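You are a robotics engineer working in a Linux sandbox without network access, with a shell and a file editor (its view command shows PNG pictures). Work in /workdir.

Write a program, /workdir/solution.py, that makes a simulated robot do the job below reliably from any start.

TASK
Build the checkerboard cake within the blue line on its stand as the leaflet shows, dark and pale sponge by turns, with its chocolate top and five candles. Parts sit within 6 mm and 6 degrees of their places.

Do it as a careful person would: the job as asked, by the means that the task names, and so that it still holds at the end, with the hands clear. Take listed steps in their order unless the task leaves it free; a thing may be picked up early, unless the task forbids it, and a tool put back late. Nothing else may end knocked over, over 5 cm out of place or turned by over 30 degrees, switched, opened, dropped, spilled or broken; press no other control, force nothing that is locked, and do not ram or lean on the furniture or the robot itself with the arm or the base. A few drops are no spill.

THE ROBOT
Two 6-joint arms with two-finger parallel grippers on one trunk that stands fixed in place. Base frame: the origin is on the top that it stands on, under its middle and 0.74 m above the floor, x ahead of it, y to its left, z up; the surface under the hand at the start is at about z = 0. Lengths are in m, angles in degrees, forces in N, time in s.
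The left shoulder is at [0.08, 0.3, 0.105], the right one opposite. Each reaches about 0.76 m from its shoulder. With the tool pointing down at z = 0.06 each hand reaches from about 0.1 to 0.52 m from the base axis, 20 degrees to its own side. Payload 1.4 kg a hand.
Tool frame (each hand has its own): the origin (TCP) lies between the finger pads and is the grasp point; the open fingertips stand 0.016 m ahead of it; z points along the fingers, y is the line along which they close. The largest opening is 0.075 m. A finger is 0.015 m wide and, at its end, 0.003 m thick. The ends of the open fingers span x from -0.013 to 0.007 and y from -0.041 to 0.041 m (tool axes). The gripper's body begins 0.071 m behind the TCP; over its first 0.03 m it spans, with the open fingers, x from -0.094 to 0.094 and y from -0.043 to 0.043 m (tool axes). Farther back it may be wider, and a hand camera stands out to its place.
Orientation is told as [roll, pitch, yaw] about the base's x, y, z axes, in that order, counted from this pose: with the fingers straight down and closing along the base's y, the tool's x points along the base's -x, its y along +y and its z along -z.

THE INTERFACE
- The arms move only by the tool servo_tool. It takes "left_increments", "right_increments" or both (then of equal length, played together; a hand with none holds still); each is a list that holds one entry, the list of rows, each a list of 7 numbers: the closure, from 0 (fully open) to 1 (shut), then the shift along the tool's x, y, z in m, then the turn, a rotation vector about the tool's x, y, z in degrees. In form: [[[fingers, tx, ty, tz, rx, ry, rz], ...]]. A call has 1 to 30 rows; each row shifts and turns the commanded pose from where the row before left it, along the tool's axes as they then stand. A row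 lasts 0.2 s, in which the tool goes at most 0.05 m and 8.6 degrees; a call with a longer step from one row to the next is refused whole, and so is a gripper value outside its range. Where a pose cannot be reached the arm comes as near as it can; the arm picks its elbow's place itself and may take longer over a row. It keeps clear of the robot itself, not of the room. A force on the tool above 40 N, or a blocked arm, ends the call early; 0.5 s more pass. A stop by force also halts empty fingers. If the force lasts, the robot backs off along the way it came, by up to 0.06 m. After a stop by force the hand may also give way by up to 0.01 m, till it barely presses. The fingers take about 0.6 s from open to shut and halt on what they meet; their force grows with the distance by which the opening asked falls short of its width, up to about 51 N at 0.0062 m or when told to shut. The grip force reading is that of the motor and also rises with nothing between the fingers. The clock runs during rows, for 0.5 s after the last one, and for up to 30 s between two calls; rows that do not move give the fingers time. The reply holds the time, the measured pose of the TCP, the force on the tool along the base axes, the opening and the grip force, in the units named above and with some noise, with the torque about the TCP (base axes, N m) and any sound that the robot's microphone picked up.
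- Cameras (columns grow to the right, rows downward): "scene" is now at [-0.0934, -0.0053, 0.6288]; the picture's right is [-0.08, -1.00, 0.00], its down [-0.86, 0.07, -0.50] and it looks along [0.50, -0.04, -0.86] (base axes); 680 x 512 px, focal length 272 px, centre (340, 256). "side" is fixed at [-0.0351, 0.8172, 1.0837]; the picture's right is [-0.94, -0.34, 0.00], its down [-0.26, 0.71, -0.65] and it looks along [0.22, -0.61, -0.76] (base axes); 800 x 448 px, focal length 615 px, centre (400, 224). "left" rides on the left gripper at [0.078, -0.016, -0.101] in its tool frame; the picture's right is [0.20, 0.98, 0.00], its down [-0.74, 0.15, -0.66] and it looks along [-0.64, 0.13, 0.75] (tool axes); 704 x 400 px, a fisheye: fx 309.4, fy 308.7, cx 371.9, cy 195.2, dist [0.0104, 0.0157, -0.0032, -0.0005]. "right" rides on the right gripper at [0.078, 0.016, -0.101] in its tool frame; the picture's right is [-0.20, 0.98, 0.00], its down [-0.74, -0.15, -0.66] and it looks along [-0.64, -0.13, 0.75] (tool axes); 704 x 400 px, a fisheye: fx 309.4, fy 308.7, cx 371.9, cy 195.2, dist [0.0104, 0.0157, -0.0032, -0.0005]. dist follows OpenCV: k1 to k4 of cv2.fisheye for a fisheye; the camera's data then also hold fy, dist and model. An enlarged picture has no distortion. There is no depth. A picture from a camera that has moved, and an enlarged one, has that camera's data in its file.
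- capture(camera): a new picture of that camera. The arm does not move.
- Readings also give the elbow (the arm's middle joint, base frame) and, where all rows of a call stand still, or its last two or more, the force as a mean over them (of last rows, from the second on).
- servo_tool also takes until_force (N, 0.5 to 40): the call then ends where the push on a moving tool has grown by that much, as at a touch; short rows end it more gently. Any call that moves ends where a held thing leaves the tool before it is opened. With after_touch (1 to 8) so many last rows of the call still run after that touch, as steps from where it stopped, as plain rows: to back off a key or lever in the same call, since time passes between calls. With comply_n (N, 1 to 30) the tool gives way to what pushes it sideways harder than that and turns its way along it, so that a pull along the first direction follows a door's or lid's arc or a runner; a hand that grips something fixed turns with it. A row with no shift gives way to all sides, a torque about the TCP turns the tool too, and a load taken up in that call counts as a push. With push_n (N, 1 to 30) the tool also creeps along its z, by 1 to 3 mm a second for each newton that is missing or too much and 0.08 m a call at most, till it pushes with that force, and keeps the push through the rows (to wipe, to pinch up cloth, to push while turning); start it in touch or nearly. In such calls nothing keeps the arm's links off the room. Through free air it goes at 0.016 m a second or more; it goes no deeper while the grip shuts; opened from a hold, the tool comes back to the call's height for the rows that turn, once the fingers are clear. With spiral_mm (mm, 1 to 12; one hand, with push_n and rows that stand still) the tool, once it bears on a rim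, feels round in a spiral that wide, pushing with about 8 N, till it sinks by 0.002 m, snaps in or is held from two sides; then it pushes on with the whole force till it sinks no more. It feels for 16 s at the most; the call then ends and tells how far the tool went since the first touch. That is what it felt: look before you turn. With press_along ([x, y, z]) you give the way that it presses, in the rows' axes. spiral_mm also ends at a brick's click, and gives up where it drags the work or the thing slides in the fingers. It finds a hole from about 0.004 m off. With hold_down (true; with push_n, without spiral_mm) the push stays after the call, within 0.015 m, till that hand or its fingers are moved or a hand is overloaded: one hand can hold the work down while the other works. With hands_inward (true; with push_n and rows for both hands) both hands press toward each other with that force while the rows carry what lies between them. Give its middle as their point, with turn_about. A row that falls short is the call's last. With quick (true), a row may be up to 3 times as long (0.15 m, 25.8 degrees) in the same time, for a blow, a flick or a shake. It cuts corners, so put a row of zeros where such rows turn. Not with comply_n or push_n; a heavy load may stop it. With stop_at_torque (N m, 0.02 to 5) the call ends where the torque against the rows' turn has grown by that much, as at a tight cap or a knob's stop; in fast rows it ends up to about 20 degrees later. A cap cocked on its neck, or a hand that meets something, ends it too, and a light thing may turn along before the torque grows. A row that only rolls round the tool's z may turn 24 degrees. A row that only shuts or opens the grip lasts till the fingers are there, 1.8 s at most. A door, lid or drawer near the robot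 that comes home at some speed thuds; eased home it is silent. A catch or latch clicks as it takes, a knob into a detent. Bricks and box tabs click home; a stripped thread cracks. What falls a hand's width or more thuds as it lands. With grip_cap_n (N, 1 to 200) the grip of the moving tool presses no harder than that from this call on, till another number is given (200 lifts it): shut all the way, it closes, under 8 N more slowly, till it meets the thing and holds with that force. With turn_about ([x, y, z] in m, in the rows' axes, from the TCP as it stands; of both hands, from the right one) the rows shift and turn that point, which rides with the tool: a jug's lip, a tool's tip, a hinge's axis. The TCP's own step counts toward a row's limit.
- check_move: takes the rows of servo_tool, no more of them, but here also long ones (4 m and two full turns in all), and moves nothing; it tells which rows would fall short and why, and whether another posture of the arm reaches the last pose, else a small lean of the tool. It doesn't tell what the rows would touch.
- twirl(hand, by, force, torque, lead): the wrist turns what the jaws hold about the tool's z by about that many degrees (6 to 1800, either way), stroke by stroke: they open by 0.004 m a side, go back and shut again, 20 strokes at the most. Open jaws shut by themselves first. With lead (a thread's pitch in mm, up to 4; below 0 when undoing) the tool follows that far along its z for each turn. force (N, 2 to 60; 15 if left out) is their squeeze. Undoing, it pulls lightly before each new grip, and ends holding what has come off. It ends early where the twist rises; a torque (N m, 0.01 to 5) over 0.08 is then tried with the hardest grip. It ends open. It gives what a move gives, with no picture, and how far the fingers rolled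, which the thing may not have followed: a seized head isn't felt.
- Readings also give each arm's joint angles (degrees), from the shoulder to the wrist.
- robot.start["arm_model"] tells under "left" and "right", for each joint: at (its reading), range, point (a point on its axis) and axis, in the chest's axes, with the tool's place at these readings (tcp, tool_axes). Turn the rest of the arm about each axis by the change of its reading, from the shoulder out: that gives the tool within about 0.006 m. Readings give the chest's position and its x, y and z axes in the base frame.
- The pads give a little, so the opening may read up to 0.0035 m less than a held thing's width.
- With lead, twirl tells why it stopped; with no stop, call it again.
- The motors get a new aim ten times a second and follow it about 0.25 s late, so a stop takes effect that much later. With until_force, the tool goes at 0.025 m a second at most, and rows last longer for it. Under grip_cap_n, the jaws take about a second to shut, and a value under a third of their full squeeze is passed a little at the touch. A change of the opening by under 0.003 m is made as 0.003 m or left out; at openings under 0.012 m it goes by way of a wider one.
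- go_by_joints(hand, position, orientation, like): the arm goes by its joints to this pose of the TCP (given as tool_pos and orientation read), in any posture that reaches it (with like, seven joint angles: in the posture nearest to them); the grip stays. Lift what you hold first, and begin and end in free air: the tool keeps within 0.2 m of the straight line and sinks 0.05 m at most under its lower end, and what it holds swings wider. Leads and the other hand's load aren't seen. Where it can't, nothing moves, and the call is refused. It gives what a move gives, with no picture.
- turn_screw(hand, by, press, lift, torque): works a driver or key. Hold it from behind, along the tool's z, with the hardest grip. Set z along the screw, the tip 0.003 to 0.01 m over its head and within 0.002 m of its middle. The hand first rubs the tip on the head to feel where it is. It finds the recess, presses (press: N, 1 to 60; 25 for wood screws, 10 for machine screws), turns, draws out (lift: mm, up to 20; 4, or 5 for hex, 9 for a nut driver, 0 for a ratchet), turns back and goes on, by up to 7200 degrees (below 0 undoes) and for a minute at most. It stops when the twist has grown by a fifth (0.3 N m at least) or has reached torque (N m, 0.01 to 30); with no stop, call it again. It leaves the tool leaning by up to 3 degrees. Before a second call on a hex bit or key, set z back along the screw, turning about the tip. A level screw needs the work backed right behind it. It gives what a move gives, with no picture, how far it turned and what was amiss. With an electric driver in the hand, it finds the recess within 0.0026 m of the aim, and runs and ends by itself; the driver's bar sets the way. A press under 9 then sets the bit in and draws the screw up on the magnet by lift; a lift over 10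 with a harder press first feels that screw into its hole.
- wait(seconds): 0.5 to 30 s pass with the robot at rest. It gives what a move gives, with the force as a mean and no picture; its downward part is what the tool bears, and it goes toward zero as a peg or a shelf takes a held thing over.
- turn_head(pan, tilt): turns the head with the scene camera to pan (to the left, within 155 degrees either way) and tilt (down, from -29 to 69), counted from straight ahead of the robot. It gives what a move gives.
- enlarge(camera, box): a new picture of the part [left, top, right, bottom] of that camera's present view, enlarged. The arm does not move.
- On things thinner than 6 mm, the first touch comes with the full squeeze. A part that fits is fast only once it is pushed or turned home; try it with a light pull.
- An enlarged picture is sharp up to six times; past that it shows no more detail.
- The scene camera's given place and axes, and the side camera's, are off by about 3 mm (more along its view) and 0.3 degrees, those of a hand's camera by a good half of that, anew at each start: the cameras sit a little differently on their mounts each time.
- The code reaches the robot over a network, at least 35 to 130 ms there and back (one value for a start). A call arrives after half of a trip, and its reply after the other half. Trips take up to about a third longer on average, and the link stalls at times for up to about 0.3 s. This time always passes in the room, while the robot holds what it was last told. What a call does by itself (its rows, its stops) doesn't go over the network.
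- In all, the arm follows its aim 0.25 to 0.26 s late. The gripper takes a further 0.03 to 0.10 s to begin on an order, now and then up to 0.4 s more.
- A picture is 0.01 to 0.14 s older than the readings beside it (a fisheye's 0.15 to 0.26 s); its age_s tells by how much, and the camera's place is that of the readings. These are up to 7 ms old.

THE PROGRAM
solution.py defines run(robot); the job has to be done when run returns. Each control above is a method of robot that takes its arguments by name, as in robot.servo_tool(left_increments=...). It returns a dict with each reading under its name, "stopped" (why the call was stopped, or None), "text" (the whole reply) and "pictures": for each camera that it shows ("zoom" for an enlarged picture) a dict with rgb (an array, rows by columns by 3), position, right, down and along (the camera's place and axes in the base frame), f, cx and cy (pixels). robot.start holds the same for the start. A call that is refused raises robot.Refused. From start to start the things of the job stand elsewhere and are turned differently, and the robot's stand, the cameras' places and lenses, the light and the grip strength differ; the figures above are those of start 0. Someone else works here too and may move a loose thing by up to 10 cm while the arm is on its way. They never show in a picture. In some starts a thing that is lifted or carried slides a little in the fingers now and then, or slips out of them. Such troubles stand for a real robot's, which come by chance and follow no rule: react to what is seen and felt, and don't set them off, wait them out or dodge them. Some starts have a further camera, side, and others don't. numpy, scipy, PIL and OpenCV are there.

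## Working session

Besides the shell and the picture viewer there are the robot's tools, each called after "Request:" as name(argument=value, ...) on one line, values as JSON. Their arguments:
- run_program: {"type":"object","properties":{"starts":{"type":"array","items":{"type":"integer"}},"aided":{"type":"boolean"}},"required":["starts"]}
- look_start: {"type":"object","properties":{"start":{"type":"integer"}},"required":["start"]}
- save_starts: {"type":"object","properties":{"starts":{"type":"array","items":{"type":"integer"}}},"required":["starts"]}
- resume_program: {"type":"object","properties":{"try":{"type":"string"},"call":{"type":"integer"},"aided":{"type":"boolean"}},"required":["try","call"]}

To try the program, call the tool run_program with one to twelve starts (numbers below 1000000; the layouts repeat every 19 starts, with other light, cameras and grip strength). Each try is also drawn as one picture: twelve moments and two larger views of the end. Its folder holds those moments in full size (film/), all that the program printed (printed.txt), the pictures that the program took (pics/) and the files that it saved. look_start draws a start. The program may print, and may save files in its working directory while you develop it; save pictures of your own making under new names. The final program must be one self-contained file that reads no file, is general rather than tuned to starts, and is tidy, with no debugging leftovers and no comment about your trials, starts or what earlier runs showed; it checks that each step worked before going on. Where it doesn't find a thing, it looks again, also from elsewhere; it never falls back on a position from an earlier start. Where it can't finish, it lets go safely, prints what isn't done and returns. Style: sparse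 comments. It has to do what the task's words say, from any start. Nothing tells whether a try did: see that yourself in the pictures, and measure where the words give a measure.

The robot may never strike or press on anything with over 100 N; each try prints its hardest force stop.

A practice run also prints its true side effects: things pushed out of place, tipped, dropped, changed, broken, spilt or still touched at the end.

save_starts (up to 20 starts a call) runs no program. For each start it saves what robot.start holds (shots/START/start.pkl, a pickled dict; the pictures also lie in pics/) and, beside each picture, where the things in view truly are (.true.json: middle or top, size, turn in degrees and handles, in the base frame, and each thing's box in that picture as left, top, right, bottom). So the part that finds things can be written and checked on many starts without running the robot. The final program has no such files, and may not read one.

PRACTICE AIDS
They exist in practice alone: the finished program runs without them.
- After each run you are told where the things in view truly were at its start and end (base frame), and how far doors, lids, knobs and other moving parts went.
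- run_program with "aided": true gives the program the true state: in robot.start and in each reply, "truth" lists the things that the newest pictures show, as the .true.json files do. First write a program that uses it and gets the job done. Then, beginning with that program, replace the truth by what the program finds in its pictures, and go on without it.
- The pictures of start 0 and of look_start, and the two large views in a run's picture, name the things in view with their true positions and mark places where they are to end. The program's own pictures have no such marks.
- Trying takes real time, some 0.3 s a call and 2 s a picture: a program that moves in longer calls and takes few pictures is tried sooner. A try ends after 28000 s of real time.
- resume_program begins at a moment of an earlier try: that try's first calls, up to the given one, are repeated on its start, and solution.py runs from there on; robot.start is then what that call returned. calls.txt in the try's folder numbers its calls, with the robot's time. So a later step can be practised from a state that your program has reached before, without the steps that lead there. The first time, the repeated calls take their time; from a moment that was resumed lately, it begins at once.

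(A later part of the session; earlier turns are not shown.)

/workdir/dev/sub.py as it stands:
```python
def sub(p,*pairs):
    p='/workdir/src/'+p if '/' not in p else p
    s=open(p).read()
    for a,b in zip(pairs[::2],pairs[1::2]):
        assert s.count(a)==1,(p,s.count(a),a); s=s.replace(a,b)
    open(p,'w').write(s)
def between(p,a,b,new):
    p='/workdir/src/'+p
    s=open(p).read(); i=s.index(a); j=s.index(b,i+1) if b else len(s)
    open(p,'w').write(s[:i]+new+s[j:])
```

```bash
cd /workdir; cat /tmp/ed2.py | sed -n 1,400p
```

```text
from sub import *
sub('c_arm.py',"self.closure, self.held, self.squash, self.depth = 0., None, None, 0.","self.closure, self.held, self.squash, self.bias = 0., None, None, np.zeros(3)",
"""    def sight(self, point):
        return unit(point - self.pose.at(self.lens.p))
""","""    @property
    def load(self):
        return self.held.put(self.pose * self.held.pose)
""")
sub('/workdir/dev/hooks.py',"vars(a).setdefault('depth', 0.)","vars(a).setdefault('bias', np.zeros(3))\n    vars(b).setdefault('tries', 0); vars(b).setdefault('stray', None)",
"""    if t.kind != 'candle' or not true_of(t) or not true_of(b.cake[10]): return ''
""","""    ref = b.cake[10] if t.kind == 'candle' else b.cake[-1] if t.kind in ('small', 'round') else b.stand
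    if not true_of(t) or not true_of(ref): return ''
    if t.kind != 'candle':
        return f"| true rel {(np.array(true_of(t)[0]['centre']) - true_of(ref)[0]['centre']) * 1e3 - [0, 0, (ref is b.stand) * (33 + 26 * ((len(b.cake) - 1) // 3) - (t.kind == 'top') * 1.5)]} t{true_of(t)[0]['tilt']}"
""")
sub('d_table.py',"self.loose, self.spots = [], []","self.loose, self.spots, self.stray, self.tries = [], [], None, 0",
"""        self.loose, found = [], []
""","""        self.loose, found = [], [(1e4, self.stray)] * bool(self.stray)
""",
"view.cover([thing.hull() for thing in self.cake])","view.cover([thing.hull() for thing in self.cake + [self.stray] if thing])",
"""                found += [(100 * score, thing) for score, thing in upright_candles(view, centre, 0.25, RACK_Z)]
""","""                for score, thing in upright_candles(view, centre, 0.25, RACK_Z):
                    fit = fit_part([view], thing, self.cake, 0.002, 1.)
                    note('  candle?', thing.pose.p * 1e3, score, fit.quality, fit.count)  #dev
                    found += [(100 * score, thing)] * (fit.count > 20)
""")
sub('e_baker.py',"Hold(0.0195, 0.066, 0.0468, 0., 5., 0.053)","Hold(0.0195, 0.066, 0.0468, 0.0382, 6., 0.053)",
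"LIFT = 0.04\n","NESTED = ('small', 'round', 'candle')\nLIFT = 0.04\n",
"joints = [arm.solve(tool, 3), arm.solve(tool.shifted(LIFT * pose.axis), 1.5)]","joints = [arm.solve(tool, spare), arm.solve(tool.shifted(LIFT * pose.axis), spare - 1.5)]",
"options, points = [], arm.points(max(width, HOLDS[thing.kind].width))","options, points, spare = [], arm.points(max(width, HOLDS[thing.kind].width)), 0 if arm.held else 3",
"spins, HOLDS[thing.kind].free, thing.kind == 'candle')","spins, HOLDS[thing.kind].free, thing.kind != 'small')",
"cost + 3 * watched * ramp","cost + 2 * watched * ramp")
between('e_baker.py',"    def locate(self","    def back_off",'''    def locate(self, arm, thing, tilt, first=False):
        """Measures a thing where it is expected."""
        guess, shift = thing, 0.003 if thing.kind == 'candle' else 0.008
        views = arm.look(*[thing] * (thing.kind == 'candle' and not first))
        if thing.kind == 'candle' and first:
            for _, seen in upright_candles(views[0], thing.pose.p, 0.02, thing.pose.p[2])[:1]:
                guess = seen
        fit = fit_part(views, guess, self.others(thing), shift, tilt)
        note('  locate', thing, fit.quality, fit.count, (fit.pose.p - thing.pose.p) * 1e3, np.degrees(fit.pose.axis[:2]), fit.spread[:3] * 1e3, miss(fit.things[0]))  #dev
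        if fit.quality < 0.45 or fit.count < 25:
            raise Trouble(f'the {thing} is not where it was')
        R = align(thing.pose.axis, fit.pose.axis) @ thing.pose.R
        thing.pose = fit.pose if thing.kind == 'top' else Pose(fit.pose.p, R)

    def watch(self, arm, *also):
        """Pictures of the held part. A candle is too slim to be measured without enlarging."""
        return arm.look(*[arm.load, *also] * (arm.held.kind == 'candle'))

    def check_hold(self, arm, views, first=False, sunk=False):
        """Measures how the thing sits in the fingers, in which it may have slid or swung.

        Too little is seen of a part that has sunk into its hole to search for it: it is only followed.
        """
        kind = arm.held.kind
        good = 0.6 if kind in ('top', 'candle') else 0.7

        def attempt(change, shift, tilt, wind=True):
            held = arm.held.put(arm.pose * Pose(PAD) * change * Pose(-PAD) * arm.held.pose)
            return fit_part(views, held, self.others(), shift, tilt, arm.pose, arm.squash, wind)

        steady = kind in ('round', 'candle') and not first
        fit = attempt(Pose(0 * UP), *((0.0006, 2.) if steady else (0.002, 4.)), first)
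        if not sunk and (fit.quality < good or norm(fit.pose.p - arm.load.pose.p) > (0.0008 if steady else 0.002)):
            sag = -0.005 * arm.pose.R[2]
            droop = np.array([np.sign(arm.held.pose.p[1]), 0, 0] if kind == 'large' else [0, 1, 0])
            angles = (0, 10, 25, 45, 70, 90) if kind == 'large' else (0, 8, -8, 20, -20, 35, -35)
            fits = [attempt(Pose(sag * (a == 0 or kind == 'large'), turn(np.radians(a) * droop)), 0.003, 8.) for a in angles]
            note('  slid?', fit.quality, fit.count, [(round(f.quality, 2), int(f.count)) for f in fits])  #dev
            best = max(fits, key=lambda fit: fit.quality ** 2 * fit.count)
            fit = best if best.quality ** 2 * best.count > 1.15 * fit.quality ** 2 * fit.count else fit
        note('  held', fit.quality, fit.count, (arm.pose.local(fit.pose.p) - arm.held.pose.p) * 1e3, np.degrees(fit.pose.axis[:2]), fit.spread[:3] * 1e3, arm.width * 1e3, fit.squash, miss(fit.things[0]))  #dev
        if (fit.quality < 0.5 * good or fit.count < 15) and not (sunk and kind == 'round'):
            raise Trouble(f'the {arm.held} is not seen in the hand')
        arm.held.pose, arm.squash = arm.pose.inverse() * fit.pose, fit.squash

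    def holding(self, arm):
        width = HOLDS[arm.held.kind].width
        return 0.026 < arm.width < 0.0335 if arm.held.kind == 'small' else 0.6 * width - 0.0012 < arm.width < width + 0.004

    def pick(self, arm, thing, grip):
        hold = HOLDS[thing.kind]
        tilt = 6. if thing.kind == 'small' or thing.pose.axis[2] < 0.9999 else 1.5 if thing.kind == 'candle' else 0.7
        for other in self.arms:
            if other is not arm:
                self.park(other)
        if not arm.sightings:
            self.calibrate(arm)
        arm.closure = 1 - hold.ready / OPEN
        self.travel(arm, arm.reach((thing.pose * grip).shifted(LIFT * thing.pose.axis)))
        for height in (0.026, 0):
            self.locate(arm, thing, tilt, height > 0)
            arm.settle((thing.pose * grip).shifted(height * thing.pose.axis), 0.0012 + height / 20)
        self.locate(arm, thing, tilt)
        if norm(arm.pose.p - thing.pose.at(grip.p)) > 0.005:
            raise Trouble(f'the fingers are not around the {thing}')
        arm.fingers(hold.asked, hold.force)
        note('  gripped', arm.width * 1e3, Log.me.last[arm.side + '_grip_force'])  #dev
        self.loose.remove(thing)
        self.stray = None
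        arm.held, arm.bias = thing.put(arm.pose.inverse() * thing.pose), np.zeros(3)
        arm.squash = min(arm.width / hold.width, 0.92) if thing.kind in SOFT else None
        if not self.holding(arm):
            raise Trouble(f'the fingers missed the {thing}')
        arm.move(arm.tool(arm.aim).shifted(0.03 * thing.pose.axis))
        self.check_hold(arm, self.watch(arm), True)
        slid = arm.held.pose.at(hold.height * UP) - grip.local(hold.height * UP)
        note('  slid', slid * 1e3)  #dev
        if norm(slid) > 0.008 and thing.kind != 'candle':
            raise Trouble(f'the {thing} has slid in the fingers')

    def release(self, arm):
        """Lets go, backs off and returns the thing at the pose where it was left."""
        thing = arm.load
        arm.fingers(HOLDS[thing.kind].free)
        self.back_off(arm)
        return thing

''')
sub('e_baker.py',"tilt = align(UP, (arm.pose * arm.held.pose).axis)","tilt = align(UP, arm.load.pose.axis)",
"""                    thing = arm.held.put(arm.pose * arm.held.pose)
                    arm.ease((spot.p[2] - thing.hull()[:, 2].min())""","""                    arm.ease((spot.p[2] - arm.load.hull()[:, 2].min())""",
"self.free_spots(arm.held.put(arm.pose * arm.held.pose))","self.free_spots(arm.load)",
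"self.goal().local(arm.pose.at(arm.held.pose.p))[2]","self.goal().local(arm.load.pose.p)[2]",
"""            if fit.quality > 0.4:
                last.pose = fit.pose
""","""            if fit.quality > 0.4:
                self.move_cake(fit.pose, self.cake.index(last))
""",
"""        routes = [self.route(thing, goal) for thing in self.loose if (thing.kind, thing.tone) == (kind, tone)]
""","""        things = [self.stray] if self.stray else [thing for thing in self.loose if (thing.kind, thing.tone) == (kind, tone)]
        routes = [self.route(thing, goal) for thing in things]
""")
sub('d_table.py',"""    def move_cake(self, pose):
        motion = pose * self.stand.pose.inverse()
        for thing in self.cake:""","""    def move_cake(self, pose, first=0):
        """Records a new pose for one part of the cake, which takes the later ones along."""
        motion = pose * self.cake[first].pose.inverse()
        for thing in self.cake[first:]:""")
between('e_baker.py',"    def seat(self","    def place(self",'''    def seat(self, view):
        """Adds the next part to the cake if the picture shows it in its place."""
        kind, tone = PARTS[len(self.cake) - 1]
        goal, nested = self.goal(), kind in NESTED
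        shift = np.array([0.0003, 0.0003, 0.005] if nested else [0.004, 0.004, 0.0006])
        fit = fit_part([view], Thing(kind, tone, goal), self.others(), shift, 3.)
        off = goal.local(fit.pose.p)
        askew = max(angle(fit.pose.axis, goal.axis), abs(heading(goal.R.T @ fit.pose.R[:, 0])) * (kind == 'top'))
        self.cake.append(fit.things[0].put(Pose(goal.at(off * [1, 1, 0]), align(fit.pose.axis, goal.axis) @ fit.pose.R)))
        shares = [colour_share(view, part, self.others(part)) for part in self.top_layer()]
        note('  seat', fit.quality, fit.count, off * 1e3, askew, np.array(shares) * 100, miss(fit.things[0]))  #dev
        placed = norm(off) < (0.004 if nested else min(0.002 + 0.0008 * self.tries, 0.0045)) and askew < (6 if nested else 3)
        if placed and fit.quality > (0.25 if nested else 0.5) and min(shares, default=1) > 0.9:
            self.tries = 0
            return True
        self.cake.pop()
        return False

    def find_place(self, views, load):
        """Where the pictures show the place for this held part."""
        self.check_cake(views, [load])
        if load.kind == 'candle':
            fit = Fit(views[-1:], [Thing('hole', None, self.goal())], [load, *self.cake[11:]], LEVEL / 2, 0.01, FINE[2:])
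            note('  hole', fit.quality, fit.count, (fit.pose.p - self.goal().p) * 1e3)  #dev
            if fit.quality > 0.5 and fit.count > 20:
                return fit.pose
        return self.goal()

    def measure(self, arm, sunk=False):
        """The poses of the held part and of its place, from one and the same view."""
        views = self.watch(arm, Thing('hole', None, self.goal()))
        self.check_hold(arm, views, sunk=sunk)
        load = arm.load.put(squashed(arm.pose, arm.squash or 1) * arm.load.pose)
        return arm.load.pose, self.find_place(views, load).shifted(-arm.bias)

    def cross_check(self, arm, held, goal):
        """Corrects the place by a picture from the head, above all along the hand camera's line of sight."""
        view, record = self.scene(goal.p + 0.02 * UP, 0.13), [thing.pose for thing in self.cake]
        load = arm.held.put(squashed(arm.pose, arm.squash or 1) * held)
        with suppress(Trouble):
            shift = self.find_place([view], load).p - goal.p
            seen = arm.held.put(held.shifted(shift))
            for _ in range(2):
                fit = fit_part([view], seen, self.others(), 0.002, 0.5, arm.pose.shifted(shift), arm.squash)
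                seen = fit.things[0]
            ray, sight = unit(held.p - view.eye), unit(held.p - arm.pose.at(arm.lens.p))
            across = np.eye(3) - np.outer(ray, ray)
            miss = across @ (seen.pose.p - held.p - shift)
            doubt = np.outer(sight, sight) + np.eye(3) * (0.02 if load.kind in NESTED else 0.4)
            step = doubt @ across @ np.linalg.solve(across @ doubt @ across + 0.015 * np.eye(3), miss)
            note('  cross', fit.quality, fit.count, 'miss', miss * 1e3, 'step', step * 1e3, 'parallax', angle(ray, sight), fit.squash)  #dev
            if fit.quality > 0.5 and fit.count > 25 and norm(arm.bias + step) < 0.006:
                arm.bias, goal = arm.bias + step, goal.shifted(-step)
        for thing, pose in zip(self.cake, record):
            thing.pose = pose
        return goal

    def line_up(self, arm, hover):
        kind = arm.held.kind
        within = 0.0007 if kind in ('round', 'candle') else 0.0009
        for attempt in range(8):
            held, goal = self.measure(arm)
            if attempt == 1 and kind != 'small':
                goal = self.cross_check(arm, held, goal)
            error = goal.local(held.p) - hover * UP
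            R = goal.spun(72 * round(heading(held.R[:, 0]) / 72)).R if kind == 'top' else align(held.axis, goal.axis) @ held.R
            askew = np.degrees(norm(turn_vector(held.R.T @ R)))
            note(' error', error * 1e3, askew, true_rel(arm.load, self))  #dev
            if attempt and norm(error[:2]) < within * (1 + attempt / 6) and abs(error[2]) < 0.003 and askew < 1.5 + attempt / 6:
                return held, goal
            arm.settle(Pose(goal.at(hover * UP), R) * arm.held.pose.inverse(), 0.8 * within)
        raise Trouble(f'the {arm.held} cannot be lined up')

    def lower(self, arm, held, goal):
        """Lowers the lined-up part and tells whether it can be let go there."""
        kind = arm.held.kind
        _, *stops = STOPS[kind]
        for stop in stops + 2 * stops[-1:]:
            height = stop
            if kind == 'round':
                # The fingertips must be able to open above the ring.
                tips = held.local(arm.pose.at(arm.points(arm.width)))[:, 2].min()
                height = max(stop, LAYER + 0.004 - tips)
            arm.ease(goal.at(height * UP) - held.p, *EASE[kind])
            try:
                held, goal = self.measure(arm, kind in NESTED)
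            except Trouble:
                return False
            *aside, above = goal.local(held.p) - height * UP
            tilt = angle(held.axis, goal.axis)
            note(' down', (goal.local(held.p) - height * UP) * 1e3, tilt, height * 1e3, true_rel(arm.load, self))  #dev
            if above > 0.006 or norm(aside) > 0.003 or tilt > (2.6 if kind == 'round' else 6) or height > stop + 0.004:
                return False
            if stop == stops[-1] and -0.003 < above < (0.002 if kind == 'round' else 0.0035):
                return True
        return False

''')
sub('e_baker.py',"""                thing = self.release(arm)
                self.loose.append(thing)
                view""","""                thing = self.release(arm)
                self.tries += 1
                self.loose.append(thing)
                view""")
between('e_baker.py',"    def review(self","    def take_stock",'''    def find_stray(self, view):
        """The next part, if it lies on the stand or on the cake, but not in its place."""
        kind, tone = PARTS[len(self.cake) - 1]
        if kind == 'candle':
            return None
        goal = self.goal().p
        feet = goal[2] + LAYER * np.array([0.5, 1] if kind in NESTED else [0])
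        for fit in detect(view, kind, tone, goal, 0.08, feet, self.cake, 3, 12.):
            thing = fit.things[0]
            note('  stray?', fit.quality, fit.count, (fit.pose.p - goal) * 1e3, angle(fit.pose.axis, UP), miss(thing))  #dev
            if abs(fit.pose.p[2] - feet[0]) < 0.03 and (kind == 'top' or colour_share(view, thing, self.cake) > 0.8):
                flat = angle(fit.pose.axis, UP) < 4 and abs(fit.pose.p[2] - feet[-1]) < 0.01
                return thing.put(levelled(fit.pose, view.eye, feet[-1])) if flat else thing

    def review(self):
        """Compares the record of the cake with a close picture from the head."""
        view = self.scene(self.stand.pose.p + 0.05 * UP, 0.14)
        self.loose, self.stray = [], None
        with suppress(Trouble):
            self.check_cake([view], [])
        self.move_cake(levelled(self.stand.pose, view.eye, PLATE_Z))
        for candle in self.cake[11:]:
            fit = fit_part([view], candle, self.others(candle), 0.001, 3.)
            hole = Fit([view], [Thing('hole', None, candle.pose)], self.cake[11:].copy().remove(candle) or [], LEVEL / 2, 0.01, FINE[1:])
            note('  review', fit.quality, fit.count, (fit.pose.p - candle.pose.p) * 1e3, angle(fit.pose.axis, UP), 'hole', hole.quality, hole.count)  #dev
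            if fit.quality < 0.25 and hole.quality > 0.6:
                self.cake.remove(candle)
        if self.done or self.seat(view):
            return
        self.stray = self.find_stray(view)
        for part in self.top_layer():
            share = colour_share(view, part, self.others(part) + [self.stray] * bool(self.stray))
            note('  review', part, share)  #dev
            if share < 0.5 and not self.stray:
                del self.cake[self.cake.index(part):]
                self.stray = self.find_stray(view)
                break

''')
sub('e_baker.py',"self.cake[11:].copy().remove(candle) or []","()")
sub('b_vision.py',"others=(), most=4):","others=(), most=4, tilt=4.):","10. if kind == 'small' else 4.,","max(tilt, 10. * (kind == 'small')),")
sub('e_baker.py',"miss = across @","gap = across @","np.eye(3), miss)","np.eye(3), gap)","'miss', miss * 1e3","'gap', gap * 1e3")
```

```bash
cd /workdir; wc -l src/*; cat src/a_geom.py src/b_vision.py
```

```text
  159 src/a_geom.py
  380 src/b_vision.py
  237 src/c_arm.py
  189 src/d_table.py
  385 src/e_baker.py
   19 src/z_run.py
 1369 total
"""Builds the checkerboard cake: three sponge layers, the chocolate top and five candles.

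The head camera maps the table. Every grasp and every placement is then measured in the hand camera by fitting
the parts' known shapes to their edges, because the arms' readings are too coarse for the fits between the parts.
"""
from collections import namedtuple
from contextlib import suppress

import cv2
import numpy as np
from scipy.ndimage import gaussian_filter1d, maximum_filter
from scipy.optimize import least_squares
from scipy.spatial.transform import Rotation

UP = np.array([0., 0., 1.])
DOWN = np.diag([-1., 1., -1.])
BOARD_Z, RACK_Z, PLATE_Z = 0.014, 0.019, 0.054
LAYER, BEVEL = 0.026, 0.002
SPONGE = {'large': (0.0487, 0.072), 'small': (0.0245, 0.0474), 'round': (0., 0.0234)}
LINE_R, PLATE_R = 0.0767, 0.096
DISC_R, DISC_H, KNOB_R, KNOB_H = 0.073, 0.004, 0.0194, 0.0202
HOLE_R, HOLE_H, HOLE_DEPTH = 0.0044, 0.0182, 0.014
HOLES = np.array([[0.055 * np.cos(a), 0.055 * np.sin(a), HOLE_H] for a in np.arange(5) * 0.4 * np.pi])
CANDLE_R, CANDLE_L, SOCKET = 0.00392, 0.07, 0.018
STRIPE, BLUE_SHARE = 0.0152, 0.6

# Upright tubes (x, y, inner radius, outer radius, foot, top) that make up each thing.
TUBES = {kind: [(0, 0, r, R, BEVEL, LAYER - BEVEL), (0, 0, r and r + BEVEL, R - BEVEL, 0, LAYER)]
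         for kind, (r, R) in SPONGE.items()}
TUBES['stand'] = [(0, 0, 0, PLATE_R, BOARD_Z - PLATE_Z, 0)]
TUBES['top'] = [(0, 0, 0, DISC_R, 0, DISC_H), (0, 0, 0, KNOB_R, 0, KNOB_H), (0, 0, 0, 0.008, 0, KNOB_H + 0.004)]
TUBES['top'] += [(x, y, 0, r, 0, h) for x, y, _ in HOLES for r, h in ((0.013, 0.011), (0.008, HOLE_H))]
TUBES['candle'] = [(0, 0, 0, CANDLE_R, 0, CANDLE_L - 0.001), (0, 0, 0, 0.0005, 0, CANDLE_L + 0.007)]
TUBES['hole'] = [(0, 0, HOLE_R, HOLE_R + 0.001, 0, HOLE_DEPTH)]
TUBES['post'] = [(0, 0, 0, 0.045, 0, 0.15)]
NOUNS = {'large': 'large ring', 'small': 'small ring'}


class Trouble(Exception):
    """A step did not work."""


def norm(v):
    return np.linalg.norm(v, axis=-1)


def unit(v):
    return v / np.maximum(norm(v), 1e-12)[..., None]


def ramp(x, lo, hi):
    return np.clip((x - lo) / (hi - lo), 0, 1)


def wrap(degrees, period=360):
    return (degrees + period / 2) % period - period / 2


def turn(v):
    return Rotation.from_rotvec(v).as_matrix()


def turn_vector(R):
    return Rotation.from_matrix(R).as_rotvec()


def angle(a, b):
    return np.degrees(np.arctan2(norm(np.cross(a, b)), np.dot(a, b)))


def align(a, b):
    """The smallest rotation that takes direction a to direction b."""
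    return turn(unit(np.cross(a, b)) * np.radians(angle(a, b)))


def heading(v):
    return np.degrees(np.arctan2(v[1], v[0]))


def attitude(yaw, lean):
    """Tool axes, with the fingers leaning away from the hand's camera."""
    return Rotation.from_euler('yz', [-lean, yaw], degrees=True).as_matrix() @ DOWN


class Pose:
    def __init__(self, p, R=np.eye(3)):
        self.p, self.R = np.array(p, float), np.array(R, float)

    def __mul__(self, other):
        return Pose(self.at(other.p), self.R @ other.R)

    @property
    def axis(self):
        return self.R[:, 2]

    def at(self, points):
        return self.p + np.asarray(points) @ self.R.T

    def local(self, points):
        return (np.asarray(points) - self.p) @ np.linalg.inv(self.R).T

    def inverse(self):
        return Pose(self.local(0 * UP), np.linalg.inv(self.R))

    def shifted(self, step):
        return Pose(self.p + step, self.R)

    def spun(self, degrees):
        return Pose(self.p, self.R @ turn(UP * np.radians(degrees)))

    def towards(self, other, share):
        return Pose(self.p + share * (other.p - self.p), self.R @ turn(share * turn_vector(self.R.T @ other.R)))


class Thing:
    """A part, with the pose of the middle of its foot (for the stand: of its plate)."""

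    def __init__(self, kind, tone, pose):
        self.kind, self.tone, self.pose = kind, tone, pose

    def __str__(self):
        return f'{self.tone} {NOUNS.get(self.kind, self.kind)}' if self.tone else self.kind

    def put(self, pose):
        return Thing(self.kind, self.tone, pose)

    @property
    def radius(self):
        return TUBES[self.kind][0][3]

    def gap(self, points):
        """Distance of each point from the thing."""
        P = self.pose.local(points)
        x, y, r, R, z0, z1 = np.array(TUBES[self.kind]).T
        rho = np.hypot(P[..., :1] - x, P[..., 1:2] - y)
        side = np.maximum(rho - R, np.where(r > 0, r - rho, -1))
        along = np.maximum(P[..., 2:] - z1, z0 - P[..., 2:])
        return (np.hypot(np.maximum(side, 0), np.maximum(along, 0)) + np.minimum(np.maximum(side, along), 0)).min(-1)

    def entry(self, eye, points, slack=0.0004):
        """Where the line from the eye through each point enters the thing: 1 is at the point, infinity is never."""
        o = self.pose.local(eye)
        dx, dy, dz = (self.pose.local(points) - o).T[..., None] + 1e-9
        x, y, r, R, z0, z1 = np.array(TUBES[self.kind]).T
        a, b = (z0 + slack - o[2]) / dz, (z1 - slack - o[2]) / dz
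        flat = dx ** 2 + dy ** 2
        middle = ((x - o[0]) * dx + (y - o[1]) * dy) / flat
        miss = (o[0] + middle * dx - x) ** 2 + (o[1] + middle * dy - y) ** 2
        inner, outer = (np.sqrt(np.maximum(radius ** 2 - miss, 0) / flat) for radius in (r + slack * (r > 0), R - slack))
        start, end = np.maximum(np.minimum(a, b), middle - outer), np.minimum(np.maximum(a, b), middle + outer)
        start = np.where(abs(start - middle) < inner, middle + inner, start)
        return np.where((start < end) & (end > 0), start, np.inf).min(1)

    def hull(self):
        a = np.linspace(0, 2 * np.pi, 8 if self.kind == 'candle' else 32, endpoint=False)
        _, _, _, R, z0, z1 = TUBES[self.kind][0]
        return self.pose.at(np.vstack([np.c_[R * np.cos(a), R * np.sin(a), z + 0 * a] for z in (z0, z1)]))


# ---------------------------------------------------------------- vision

COARSE = (0.008, 0.005, 0.003, 0.0015, 0.001)
FINE = (0.003, 0.002, 0.001, 0.0007, 0.0005)


class View:
    """One picture with its camera's pose and colour cues."""

    def __init__(self, picture, gain=np.ones(3), pose=None):
        self.rgb, self.gain = np.asarray(picture['rgb']), gain
        self.pose = pose or camera_pose(picture)
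        self.eye = self.pose.p
        self.f = np.array([picture['f'], picture.get('fy', picture['f'])])
        self.centre = np.array([picture['cx'], picture['cy']]) - 0.5
        self.dist = picture['dist'] if picture.get('model') == 'fisheye' else None
        self.image = cv2.GaussianBlur(self.rgb.astype(np.float32), (0, 0), 0.7)
        self.free = np.zeros(self.rgb.shape[:2], np.uint8)
        self.free[3:-3, 3:-3] = 1
        if self.dist is not None:
            rows, cols = np.indices(self.free.shape)
            self.free[np.hypot(cols - self.centre[0], rows - self.centre[1]) > 1.11 * self.f[0]] = 0
        self.cues = None
        self.number = Log.me.pic if Log.me else 0  #dev

    def project(self, points):
        q = self.pose.local(points)
        if self.dist is None:
            return q[..., :2] / np.maximum(q[..., 2:], 1e-3) * self.f + self.centre
        r = np.maximum(norm(q[..., :2]), 1e-9)
        a = np.arctan2(r, q[..., 2])
        return q[..., :2] * (a * np.polyval([*self.dist[::-1], 1], a * a) / r)[..., None] * self.f + self.centre

    def rays(self, uv):
        m = (np.asarray(uv, float) - self.centre) / self.f
        r = np.maximum(norm(m), 1e-9)
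        a = np.arctan(r) if self.dist is None else r
        for _ in range(0 if self.dist is None else 8):
            a = r / np.polyval([*self.dist[::-1], 1], a * a)
        return np.concatenate([m * (np.sin(a) / r)[..., None], np.cos(a)[..., None]], -1) @ self.pose.R.T

    def cover(self, blocks, margin=0.002):
        """Marks what lies behind these convex blocks as unseen."""
        for block in blocks:
            if self.pose.local(block)[:, 2].min() > 0.01:
                hull = cv2.convexHull(np.int32(np.clip(self.project(block), -9000, 9000)))
                cv2.fillConvexPoly(self.free, hull, 0)
                width = 2 * margin * self.f[0] / norm(block.mean(0) - self.eye)
                cv2.polylines(self.free, [hull], True, 0, int(np.clip(width, 1, 60)))

    def seen(self, uv):
        return sample(self.free, uv, cv2.INTER_NEAREST) > 0

    def cue(self, name):
        if self.cues is None:
            image = cv2.GaussianBlur(self.image, (0, 0), 0.7) * np.float32(self.gain)
            L, A, B = cv2.split(cv2.cvtColor(np.clip(image / 255, 0, 1), cv2.COLOR_RGB2Lab))
            r, g, b = cv2.split(np.log(image + 6))
            self.cues = {'dark': ramp(r - g - 0.55 * (g - b), 0.09, 0.18) * ramp(L, 50, 42) * ramp(g - b, -0.02, 0.08),
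                         'pale': ramp(2 * g - r - b, 0.18, 0.32) * ramp(L, 6, 16),
                         'pink': ramp(A - 1.2 * B, 6, 12) * ramp(A, 12, 17),
                         'blue': ramp(b - r, -0.05, 0.2),
                         'knob': r + b - 2 * g,
                         'stripe': b - r,
                         'line': np.float32(2.5) * (b - r),
                         'glaze': np.float32(-1.2) * g,
                         'shade': np.float32(-1.6) * g}
        return self.cues[name]


def camera_pose(picture):
    u, _, vt = np.linalg.svd(np.array([picture['right'], picture['down'], picture['along']], float).T)
    return Pose(picture['position'], u @ vt)


def sample(image, uv, how=cv2.INTER_LINEAR):
    flat = np.float32(uv).reshape(-1, 2)
    padded = np.zeros((len(flat) // 512 + 1, 512, 2), np.float32)
    padded.reshape(-1, 2)[:len(flat)] = flat
    values = cv2.remap(image, padded, None, how, borderMode=cv2.BORDER_REPLICATE)
    return values.reshape(-1, *image.shape[2:])[:len(flat)].reshape(np.shape(uv)[:-1] + image.shape[2:])


def ground_points(x, y, z):
    X, Y = np.meshgrid(x, y, indexing='ij')
    return np.stack([X, Y, np.full(X.shape, z)], -1)


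def white_balance(view, y):
    """Gains that bring the wood around this part of the table to a standard colour."""
    uv = view.project(ground_points(np.arange(0.22, 0.52, 0.004), np.arange(y - 0.3, y + 0.3, 0.004), BOARD_Z))
    c = sample(view.image, uv)[view.seen(uv)] + 1
    red, yellow = np.log(c[:, 0] / c[:, 1]), np.log(c[:, 1] / c[:, 2])
    wood = c[(c[:, 1] > 120) & (c[:, 0] < 245) & (yellow > 0.18) & (yellow < 0.47) & (red > 0) & (red < 0.4)]
    if len(wood) < 100:
        return view.gain
    gain = np.array([190, 160, 118]) / np.median(wood, 0)
    return gain / gain[1]


def spokes(count):
    a = np.linspace(0, 2 * np.pi, count, endpoint=False)
    return np.c_[np.cos(a), np.sin(a), 0 * a]


def contour(profile, eye, count):
    """Points, tangents and outward directions where a turned (r, z) profile is seen against what lies behind."""
    u = spokes(count)
    profile = np.array(profile, float)
    faces = unit((np.roll(profile, -1, 0) - profile)[:, ::-1] * [1, -1])
    found = []
    for (r, z), before, after in zip(profile, np.roll(faces, 1, 0), faces):
        P = r * u + z * UP
        m, n = before[0] * u + before[1] * UP, after[0] * u + after[1] * UP
        edge = (((eye - P) * m).sum(1) * ((eye - P) * n).sum(1) < 0) & (r > 0)
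        found.append(np.stack([P, np.cross(UP, u), m + n], 1)[edge])
    return np.concatenate(found)


def circle(centre, r, count):
    u = spokes(count)
    return np.stack([centre + r * u, np.cross(UP, u), u], 1)


def flanks(r, heights, eye):
    d = max(norm(eye[:2]), 1.01 * r)
    a = np.arctan2(eye[1], eye[0]) + np.array([1, -1]) * np.arccos(r / d)
    return np.array([[r * u + z * UP, UP, u] for u in np.c_[np.cos(a), np.sin(a), [0, 0]] for z in heights])


def winding(points):
    """Where points on a candle lie in the period of its two spiral stripes, which begins with the blue."""
    return (points[..., 2] / STRIPE - np.arctan2(points[..., 1], points[..., 0]) / np.pi) % 1


def candle_edges(eye, low):
    """The borders of the blue on a candle, from this height on."""
    a = np.arctan2(eye[1], eye[0]) + np.radians(np.arange(-56, 57, 14))
    u = np.c_[np.cos(a), np.sin(a), 0 * a]
    stripes = np.concatenate([
        np.stack([CANDLE_R * u + np.outer(STRIPE * (k + edge + a / np.pi), UP),
                  CANDLE_R * np.cross(UP, u) + STRIPE / np.pi * UP, side * UP + 0 * u], 1)
        for k in range(-2, 7) for edge, side in ((0, -1), (BLUE_SHARE, 1))])
    rim = np.concatenate([flanks(CANDLE_R, np.arange(0.001, CANDLE_L - 0.002, 0.001), eye), contour(
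        [(0, 0), (CANDLE_R, 0), (CANDLE_R, CANDLE_L - 0.0015), (0.0022, CANDLE_L), (0, CANDLE_L)], eye, 48)])
    stripes = stripes[abs(stripes[:, 0, 2] - CANDLE_L / 2 + 0.001) < CANDLE_L / 2 - 0.002]
    edges = np.concatenate([stripes, rim[abs(winding(rim[:, 0]) - BLUE_SHARE / 2) < BLUE_SHARE / 2 - 0.07]])
    return edges[edges[:, 0, 2] >= low]


def outline(thing, eye, held):
    """The thing's edges in its own axes, as (colour cue, edges). The hand shades the top of a round that it holds."""
    if thing.kind == 'stand':
        return [('line', circle(0 * UP, LINE_R, 150))]
    if thing.kind == 'top':
        knob = contour([(0, DISC_H), (KNOB_R, DISC_H), (KNOB_R, KNOB_H), (0, KNOB_H)], eye, 48)
        disc = contour([(0, 0), (DISC_R, 0), (DISC_R, DISC_H), (0, DISC_H)], eye, 90)
        return [('glaze', disc), ('shade', np.concatenate([circle(h, HOLE_R, 20) for h in HOLES])),
                ('knob', np.concatenate([knob, flanks(KNOB_R, np.linspace(0.007, 0.018, 6), eye)]))]
    if thing.kind == 'hole':
        return [('shade', circle(HOLE_DEPTH * UP, HOLE_R, 48))]
    if thing.kind == 'candle':
        return [('stripe', candle_edges(eye, 0 if held else SOCKET))]
    r, R = SPONGE[thing.kind]
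    b, h = BEVEL, LAYER
    inner = [(r + b, h), (r, h - b), (r, b), (r + b, 0)] if r else [(0, h), (0, 0)]
    edges = contour([(R - b, 0), (R, b), (R, h - b), (R - b, h)] + inner, eye, 96)
    edges = [(thing.tone, np.concatenate([edges, flanks(R, np.linspace(0.005, h - 0.005, 5), eye)]))]
    if held and not r:
        crease = circle(h * UP, R - b, 72)
        edges.append(('shade', crease[crease[:, 2, :2] @ unit(eye[:2]) > 0.55]))
    return edges


def find_edges(view, cue, uv, out, reach, scale):
    """Offset along `out` of the best edge near each point, and how clear it is."""
    width = np.clip(0.0026 * np.median(scale), 2.5, 12) if cue == 'line' else 2.5
    k = int(round(2 * width))
    t = np.arange(-np.ceil(reach.max() + width + 2), np.ceil(reach.max() + width + 2) + 0.1, 0.5)
    path = uv[:, None] + out[:, None] * t[:, None]
    member = gaussian_filter1d(sample(view.cue(cue), path), 1.5, axis=1)
    inside, outside = np.roll(member, k, 1), np.roll(member, -k, 1)
    if cue == 'line':
        member = gaussian_filter1d(member, 0.3 * k, axis=1)
        clear = np.clip(member - np.maximum(inside, outside), 0, 1)
        peak = member - (inside + outside) / 2
        score = clear
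    else:
        clear = np.clip(inside - outside, 0, 1)
        peak = norm(gaussian_filter1d(sample(view.image, path), 1.4, axis=1, order=1))
        score = np.sqrt(peak) * (0.02 + clear)
    score = score * (abs(t) <= reach[:, None]) * np.exp(-0.5 * (t / reach[:, None]) ** 2) * view.seen(path)
    n, i = np.arange(len(uv)), np.clip(score.argmax(1), 1, len(t) - 2)
    for _ in range(3):
        i = np.clip(i + (peak[n, i + 1] > peak[n, i]) * 1 - (peak[n, i - 1] > peak[n, i]), 1, len(t) - 2)
    a, b, c = peak[n, i - 1], peak[n, i], peak[n, i + 1]
    return t[i] + 0.25 * np.clip((a - c) / np.minimum(a - 2 * b + c, -1e-9), -2, 2), ramp(clear[n, i], 0.08, 0.4)


def backed(eye, points, things, tone):
    """Whether the first thing that is seen in the direction of each point has this tone."""
    depths = [np.full(len(points), 1e9)] + [thing.entry(eye, points) for thing in things]
    return np.array([False] + [thing.tone == tone for thing in things])[np.argmin(depths, 0)]


def match(view, things, others, reach, held=False):
    """Visible edge points of the things, each with the picture's edge that belongs to it."""
    rows, scene = [], [*things, *others]
    for thing in things:
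        for cue, edges in outline(thing, thing.pose.local(view.eye), held):
            P, along, away = thing.pose.at(edges[:, 0]), edges[:, 1] @ thing.pose.R.T, edges[:, 2] @ thing.pose.R.T
            uv = view.project(P)
            shown = view.seen(uv) & (view.pose.local(P)[:, 2] > 0.02)
            for other in scene:
                shown &= other.entry(view.eye, P) >= 1
            if cue in ('dark', 'pale', 'glaze'):
                step = unit(np.cross(along, P - view.eye))
                step *= 0.0015 * np.sign((step * away).sum(1, keepdims=True))
                shown &= ~backed(view.eye, P + step, scene, thing.tone)
                shown &= ~backed(view.eye, P - step, [other for other in scene if other is not thing], thing.tone)
            if not shown.any():
                continue
            P, along, away, uv = P[shown], along[shown], away[shown], uv[shown]
            out = unit(view.project(P + 1e-4 * along) - uv)[:, ::-1] * [1, -1]
            out *= np.sign(((view.project(P + 1e-4 * away) - uv) * out).sum(1, keepdims=True))
            scale = view.f[0] / norm(P - view.eye)
            offset, clear = find_edges(view, cue, uv, out, np.maximum(reach * scale, 1.5), scale)
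            rows.append(np.c_[P, uv + out * offset[:, None], out, clear, scale])
    return np.concatenate(rows) if rows else np.zeros((0, 9))


def squashed(jaws, share):
    """The map that shrinks a soft thing to this share of its size along the line on which the jaws close."""
    return jaws * Pose(0 * UP, np.diag([1, share, 1])) * jaws.inverse()


class Fit:
    """Moves things as one body till their edges lie on those of the pictures.

    `shift` (m) and `tilt` (degrees) say how far the first thing may be from where it was thought to be.
    A soft thing that is held in `jaws` looks squashed to about the share `squash`, which is fitted too.
    """

    def __init__(self, views, things, others=(), shift=0.01, tilt=5., reaches=COARSE, jaws=None, squash=None):
        keep_fit(self, views, things, others, shift, tilt, reaches, jaws, squash)  #dev
        start = things[0].pose
        spin = {'top': 10., 'candle': 80 * np.min(shift) / STRIPE}.get(things[0].kind, 0.01)
        sigma = np.r_[shift * np.ones(3), np.radians([tilt, tilt, spin]), 12 * np.max(shift)]
        x = np.zeros(7)
        self.things, self.squash, self.quality, self.count, self.spread = things, squash, 0., 0, np.ones(7)

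        def motion(x, shown=True):
            moved = start * Pose(x[:3], turn(x[3:6])) * start.inverse()
            return squashed(jaws, squash + x[6]) * moved if squash and shown else moved

        def misses(x):
            uv = np.concatenate([view.project(motion(x).at(P)) for view, P in zip(views, points)])
            return ((uv - data[:, 3:5]) * data[:, 5:7]).sum(1)

        for reach in reaches:
            moved = [thing.put(motion(x) * thing.pose) for thing in things]
            found = [match(view, moved, others, reach, bool(jaws)) for view in views]
            data, points = np.concatenate(found), [motion(x).local(rows[:, :3]) for rows in found]
            if len(data) < 12:
                return
            noise = np.maximum(0.5, 0.25 * reach * data[:, 8])
            for _ in range(5):
                e = misses(x)
                J = np.array([misses(x + 1e-6 * step) - e for step in np.eye(7)]).T / 1e-6
                w = data[:, 7] / (1 + (e / noise) ** 2) / (2 * noise) ** 2
                information = J.T @ (J * w[:, None]) + np.diag(sigma ** -2.)
                x = x - np.linalg.solve(information, J.T @ (w * e) + x / sigma ** 2)
        self.things, self.squash = [thing.put(motion(x, False) * thing.pose) for thing in things], squash and squash + x[6]
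        good = data[:, 7] * (abs(misses(x)) < np.maximum(1., 0.0005 * data[:, 8]))
        self.quality, self.count = good.mean(), good.sum()
        self.spread = np.sqrt(np.diag(np.linalg.inv(information)))

    @property
    def pose(self):
        return self.things[0].pose


def candidates(view, kind, tone, centre, span, foot, most=4):
    """Places on a level where the picture shows something like this thing, the best first."""
    cue, R, low, high = {'stand': ('blue', LINE_R, 0, 0), 'top': ('pink', KNOB_R, DISC_H, KNOB_H)}.get(kind) or (
        tone, SPONGE[kind][1], 0, LAYER)
    z, cell, step, band = foot + (low + high) / 2, 0.0015, 0.003, 0.005
    corner = centre[:2] - span - R - 0.05
    size = 2 * (span + R + 0.05)
    uv = view.project(ground_points(*(c + np.arange(0, size, cell) for c in corner), z))
    seen = np.float32(view.seen(uv))
    member = sample(view.cue(cue), uv) * seen
    C = ground_points(*(c + np.arange(-span, span, step) for c in centre[:2]), z)[..., :2]
    shear = (C - view.eye[:2]) / max(view.eye[2] - z, 0.02) * (high - low) / 2
    if kind == 'stand':
        member = cv2.GaussianBlur(cv2.dilate(member, np.ones((4, 4))), (0, 0), 1)
    total, shown = 0, 0
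    for u in spokes(24)[:, :2]:
        rim = C + R * u + shear * np.sign(shear @ u)[..., None] - corner
        inner, outer = (((rim + k * band * u) / cell)[..., ::-1] for k in ((0, 2.5) if kind == 'stand' else (-1, 1)))
        both = sample(seen, inner) * sample(seen, outer)
        total, shown = total + both * (sample(member, inner) - sample(member, outer)), shown + both
    score = gaussian_filter1d(gaussian_filter1d(total / np.maximum(shown, 12), 1, axis=0), 1, axis=1)
    peaks = np.argwhere((score == maximum_filter(score, 9)) & (score > 0.25))
    return sorted(((score[i, j], np.r_[C[i, j], foot]) for i, j in peaks), key=lambda c: -c[0])[:most]


def top_turn(view, pose):
    """The pose turned so that its rosettes lie on the bright spots."""
    options = [pose * Pose(0 * UP, turn(UP * np.radians(a))) for a in range(-36, 36, 3)]
    dots = np.concatenate([h + 0.008 * spokes(8) - 0.005 * UP for h in HOLES])
    uvs = [view.project(option.at(dots)) for option in options]
    return options[int(np.argmax([(sample(view.image[..., 1], uv) * view.seen(uv)).sum() for uv in uvs]))]


def detect(view, kind, tone, centre, span, feet, others=(), most=4):
    """All things of this kind within `span` of `centre` that stand on one of these levels, the clearest first."""
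    found = []
    for _, p in sorted((c for z in feet for c in candidates(view, kind, tone, centre, span, z, most)),
                       key=lambda c: -c[0])[:most + len(feet) - 1]:
        pose = top_turn(view, Pose(p)) if kind == 'top' else Pose(p)
        fit = Fit([view], [Thing(kind, tone, pose)], others, 0.015, 10. if kind == 'small' else 4.,
                  (0.012, 0.008, 0.005, 0.003, 0.002, 0.0015, 0.001))
        if fit.quality > 0.5 and fit.count > 30:
            found.append(fit)
    found.sort(key=lambda fit: -fit.quality)
    return [a for i, a in enumerate(found) if all(norm(a.pose.p - b.pose.p) > 0.03 for b in found[:i])]


def wound(view, pose, free):
    """The candle's pose, spun till its stripes lie on those of the picture and, if its foot is free, slid to that."""
    eye = pose.local(view.eye)
    a, z = np.meshgrid(np.arctan2(eye[1], eye[0]) + np.linspace(-0.9, 0.9, 9), np.arange(-0.012, CANDLE_L - 0.003, 0.0003))
    P = np.stack([CANDLE_R * np.cos(a), CANDLE_R * np.sin(a), z], -1)
    uv = view.project(pose.at(P))
    blue = (sample(view.cue('blue'), uv) - 0.5) * view.seen(uv)
    phase = np.angle((blue * (z > (0.004 if free else SOCKET)) * np.exp(2j * np.pi * winding(P))).sum()) / (2 * np.pi)
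    gain = (blue * (abs(wrap(winding(P) - phase, 1)) < BLUE_SHARE / 2 - 0.05) * (z < 0.012)).sum(1)
    foot = z[np.cumsum(gain).argmin(), 0] * free
    return (pose * Pose(foot * UP)).spun(180 * (foot / STRIPE - phase + BLUE_SHARE / 2))


def fit_part(views, thing, others, shift, tilt, jaws=None, squash=None, wind=True):
    if thing.kind != 'candle':
        return Fit(views, [thing], others, shift, tilt, COARSE, jaws, squash)
    pose = wound(views[-1], thing.pose, bool(jaws)) if wind else thing.pose
    return Fit(views, [thing.put(pose)], others, shift, tilt, FINE, jaws)


def upright_candles(view, centre, span, foot):
    """Upright candles whose feet are at this height, as (score, thing), the clearest first."""
    C = ground_points(*(c + np.arange(-span, span, 0.0015) for c in centre[:2]), foot)
    across = unit(np.cross(UP, C - view.eye))
    blue = cv2.GaussianBlur(view.cue('blue'), (0, 0), 1)

    def mean(heights, offset=0.):
        uv = view.project((C + offset * across)[..., None, :] + np.outer(heights, UP))
        return (sample(blue, uv) * view.seen(uv)).mean(-1)

    body = np.linspace(SOCKET, CANDLE_L, 24)
    beyond = np.r_[np.linspace(-0.006, 0.006, 4), CANDLE_L + np.linspace(0.007, 0.019, 4)]
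    score = mean(body, 0.0015) + mean(body, -0.0015) - mean(body, 0.008) - mean(body, -0.008) - mean(beyond)
    score = np.minimum(score, 3 * np.minimum(mean(body[:12]), mean(body[12:])))
    peaks = np.argwhere((score == maximum_filter(score, 25)) & (score > 0.45))
    return sorted(((score[i, j], Thing('candle', None, Pose(C[i, j]))) for i, j in peaks), key=lambda c: -c[0])


def colour_share(view, thing, others):
    """How much of the sponge's upper face has its colour in the picture."""
    r, R = SPONGE[thing.kind]
    P = thing.pose.at(np.concatenate([rho * spokes(40) + LAYER * UP for rho in np.linspace(r + 0.005, R - 0.005, 4)]))
    uv = view.project(P)
    shown = view.seen(uv) & np.all([other.entry(view.eye, P) >= 1 for other in (thing, *others)], 0)
    return 1 - ((sample(view.cue(thing.tone), uv) < 0.3) & shown).sum() / max(shown.sum(), 1)


def levelled(pose, eye, z):
    """The pose made level and slid along the line of sight to this height."""
    ray = pose.p - eye
    return Pose(pose.p + ray * (z - pose.p[2]) / ray[2], align(pose.axis, UP) @ pose.R)
```

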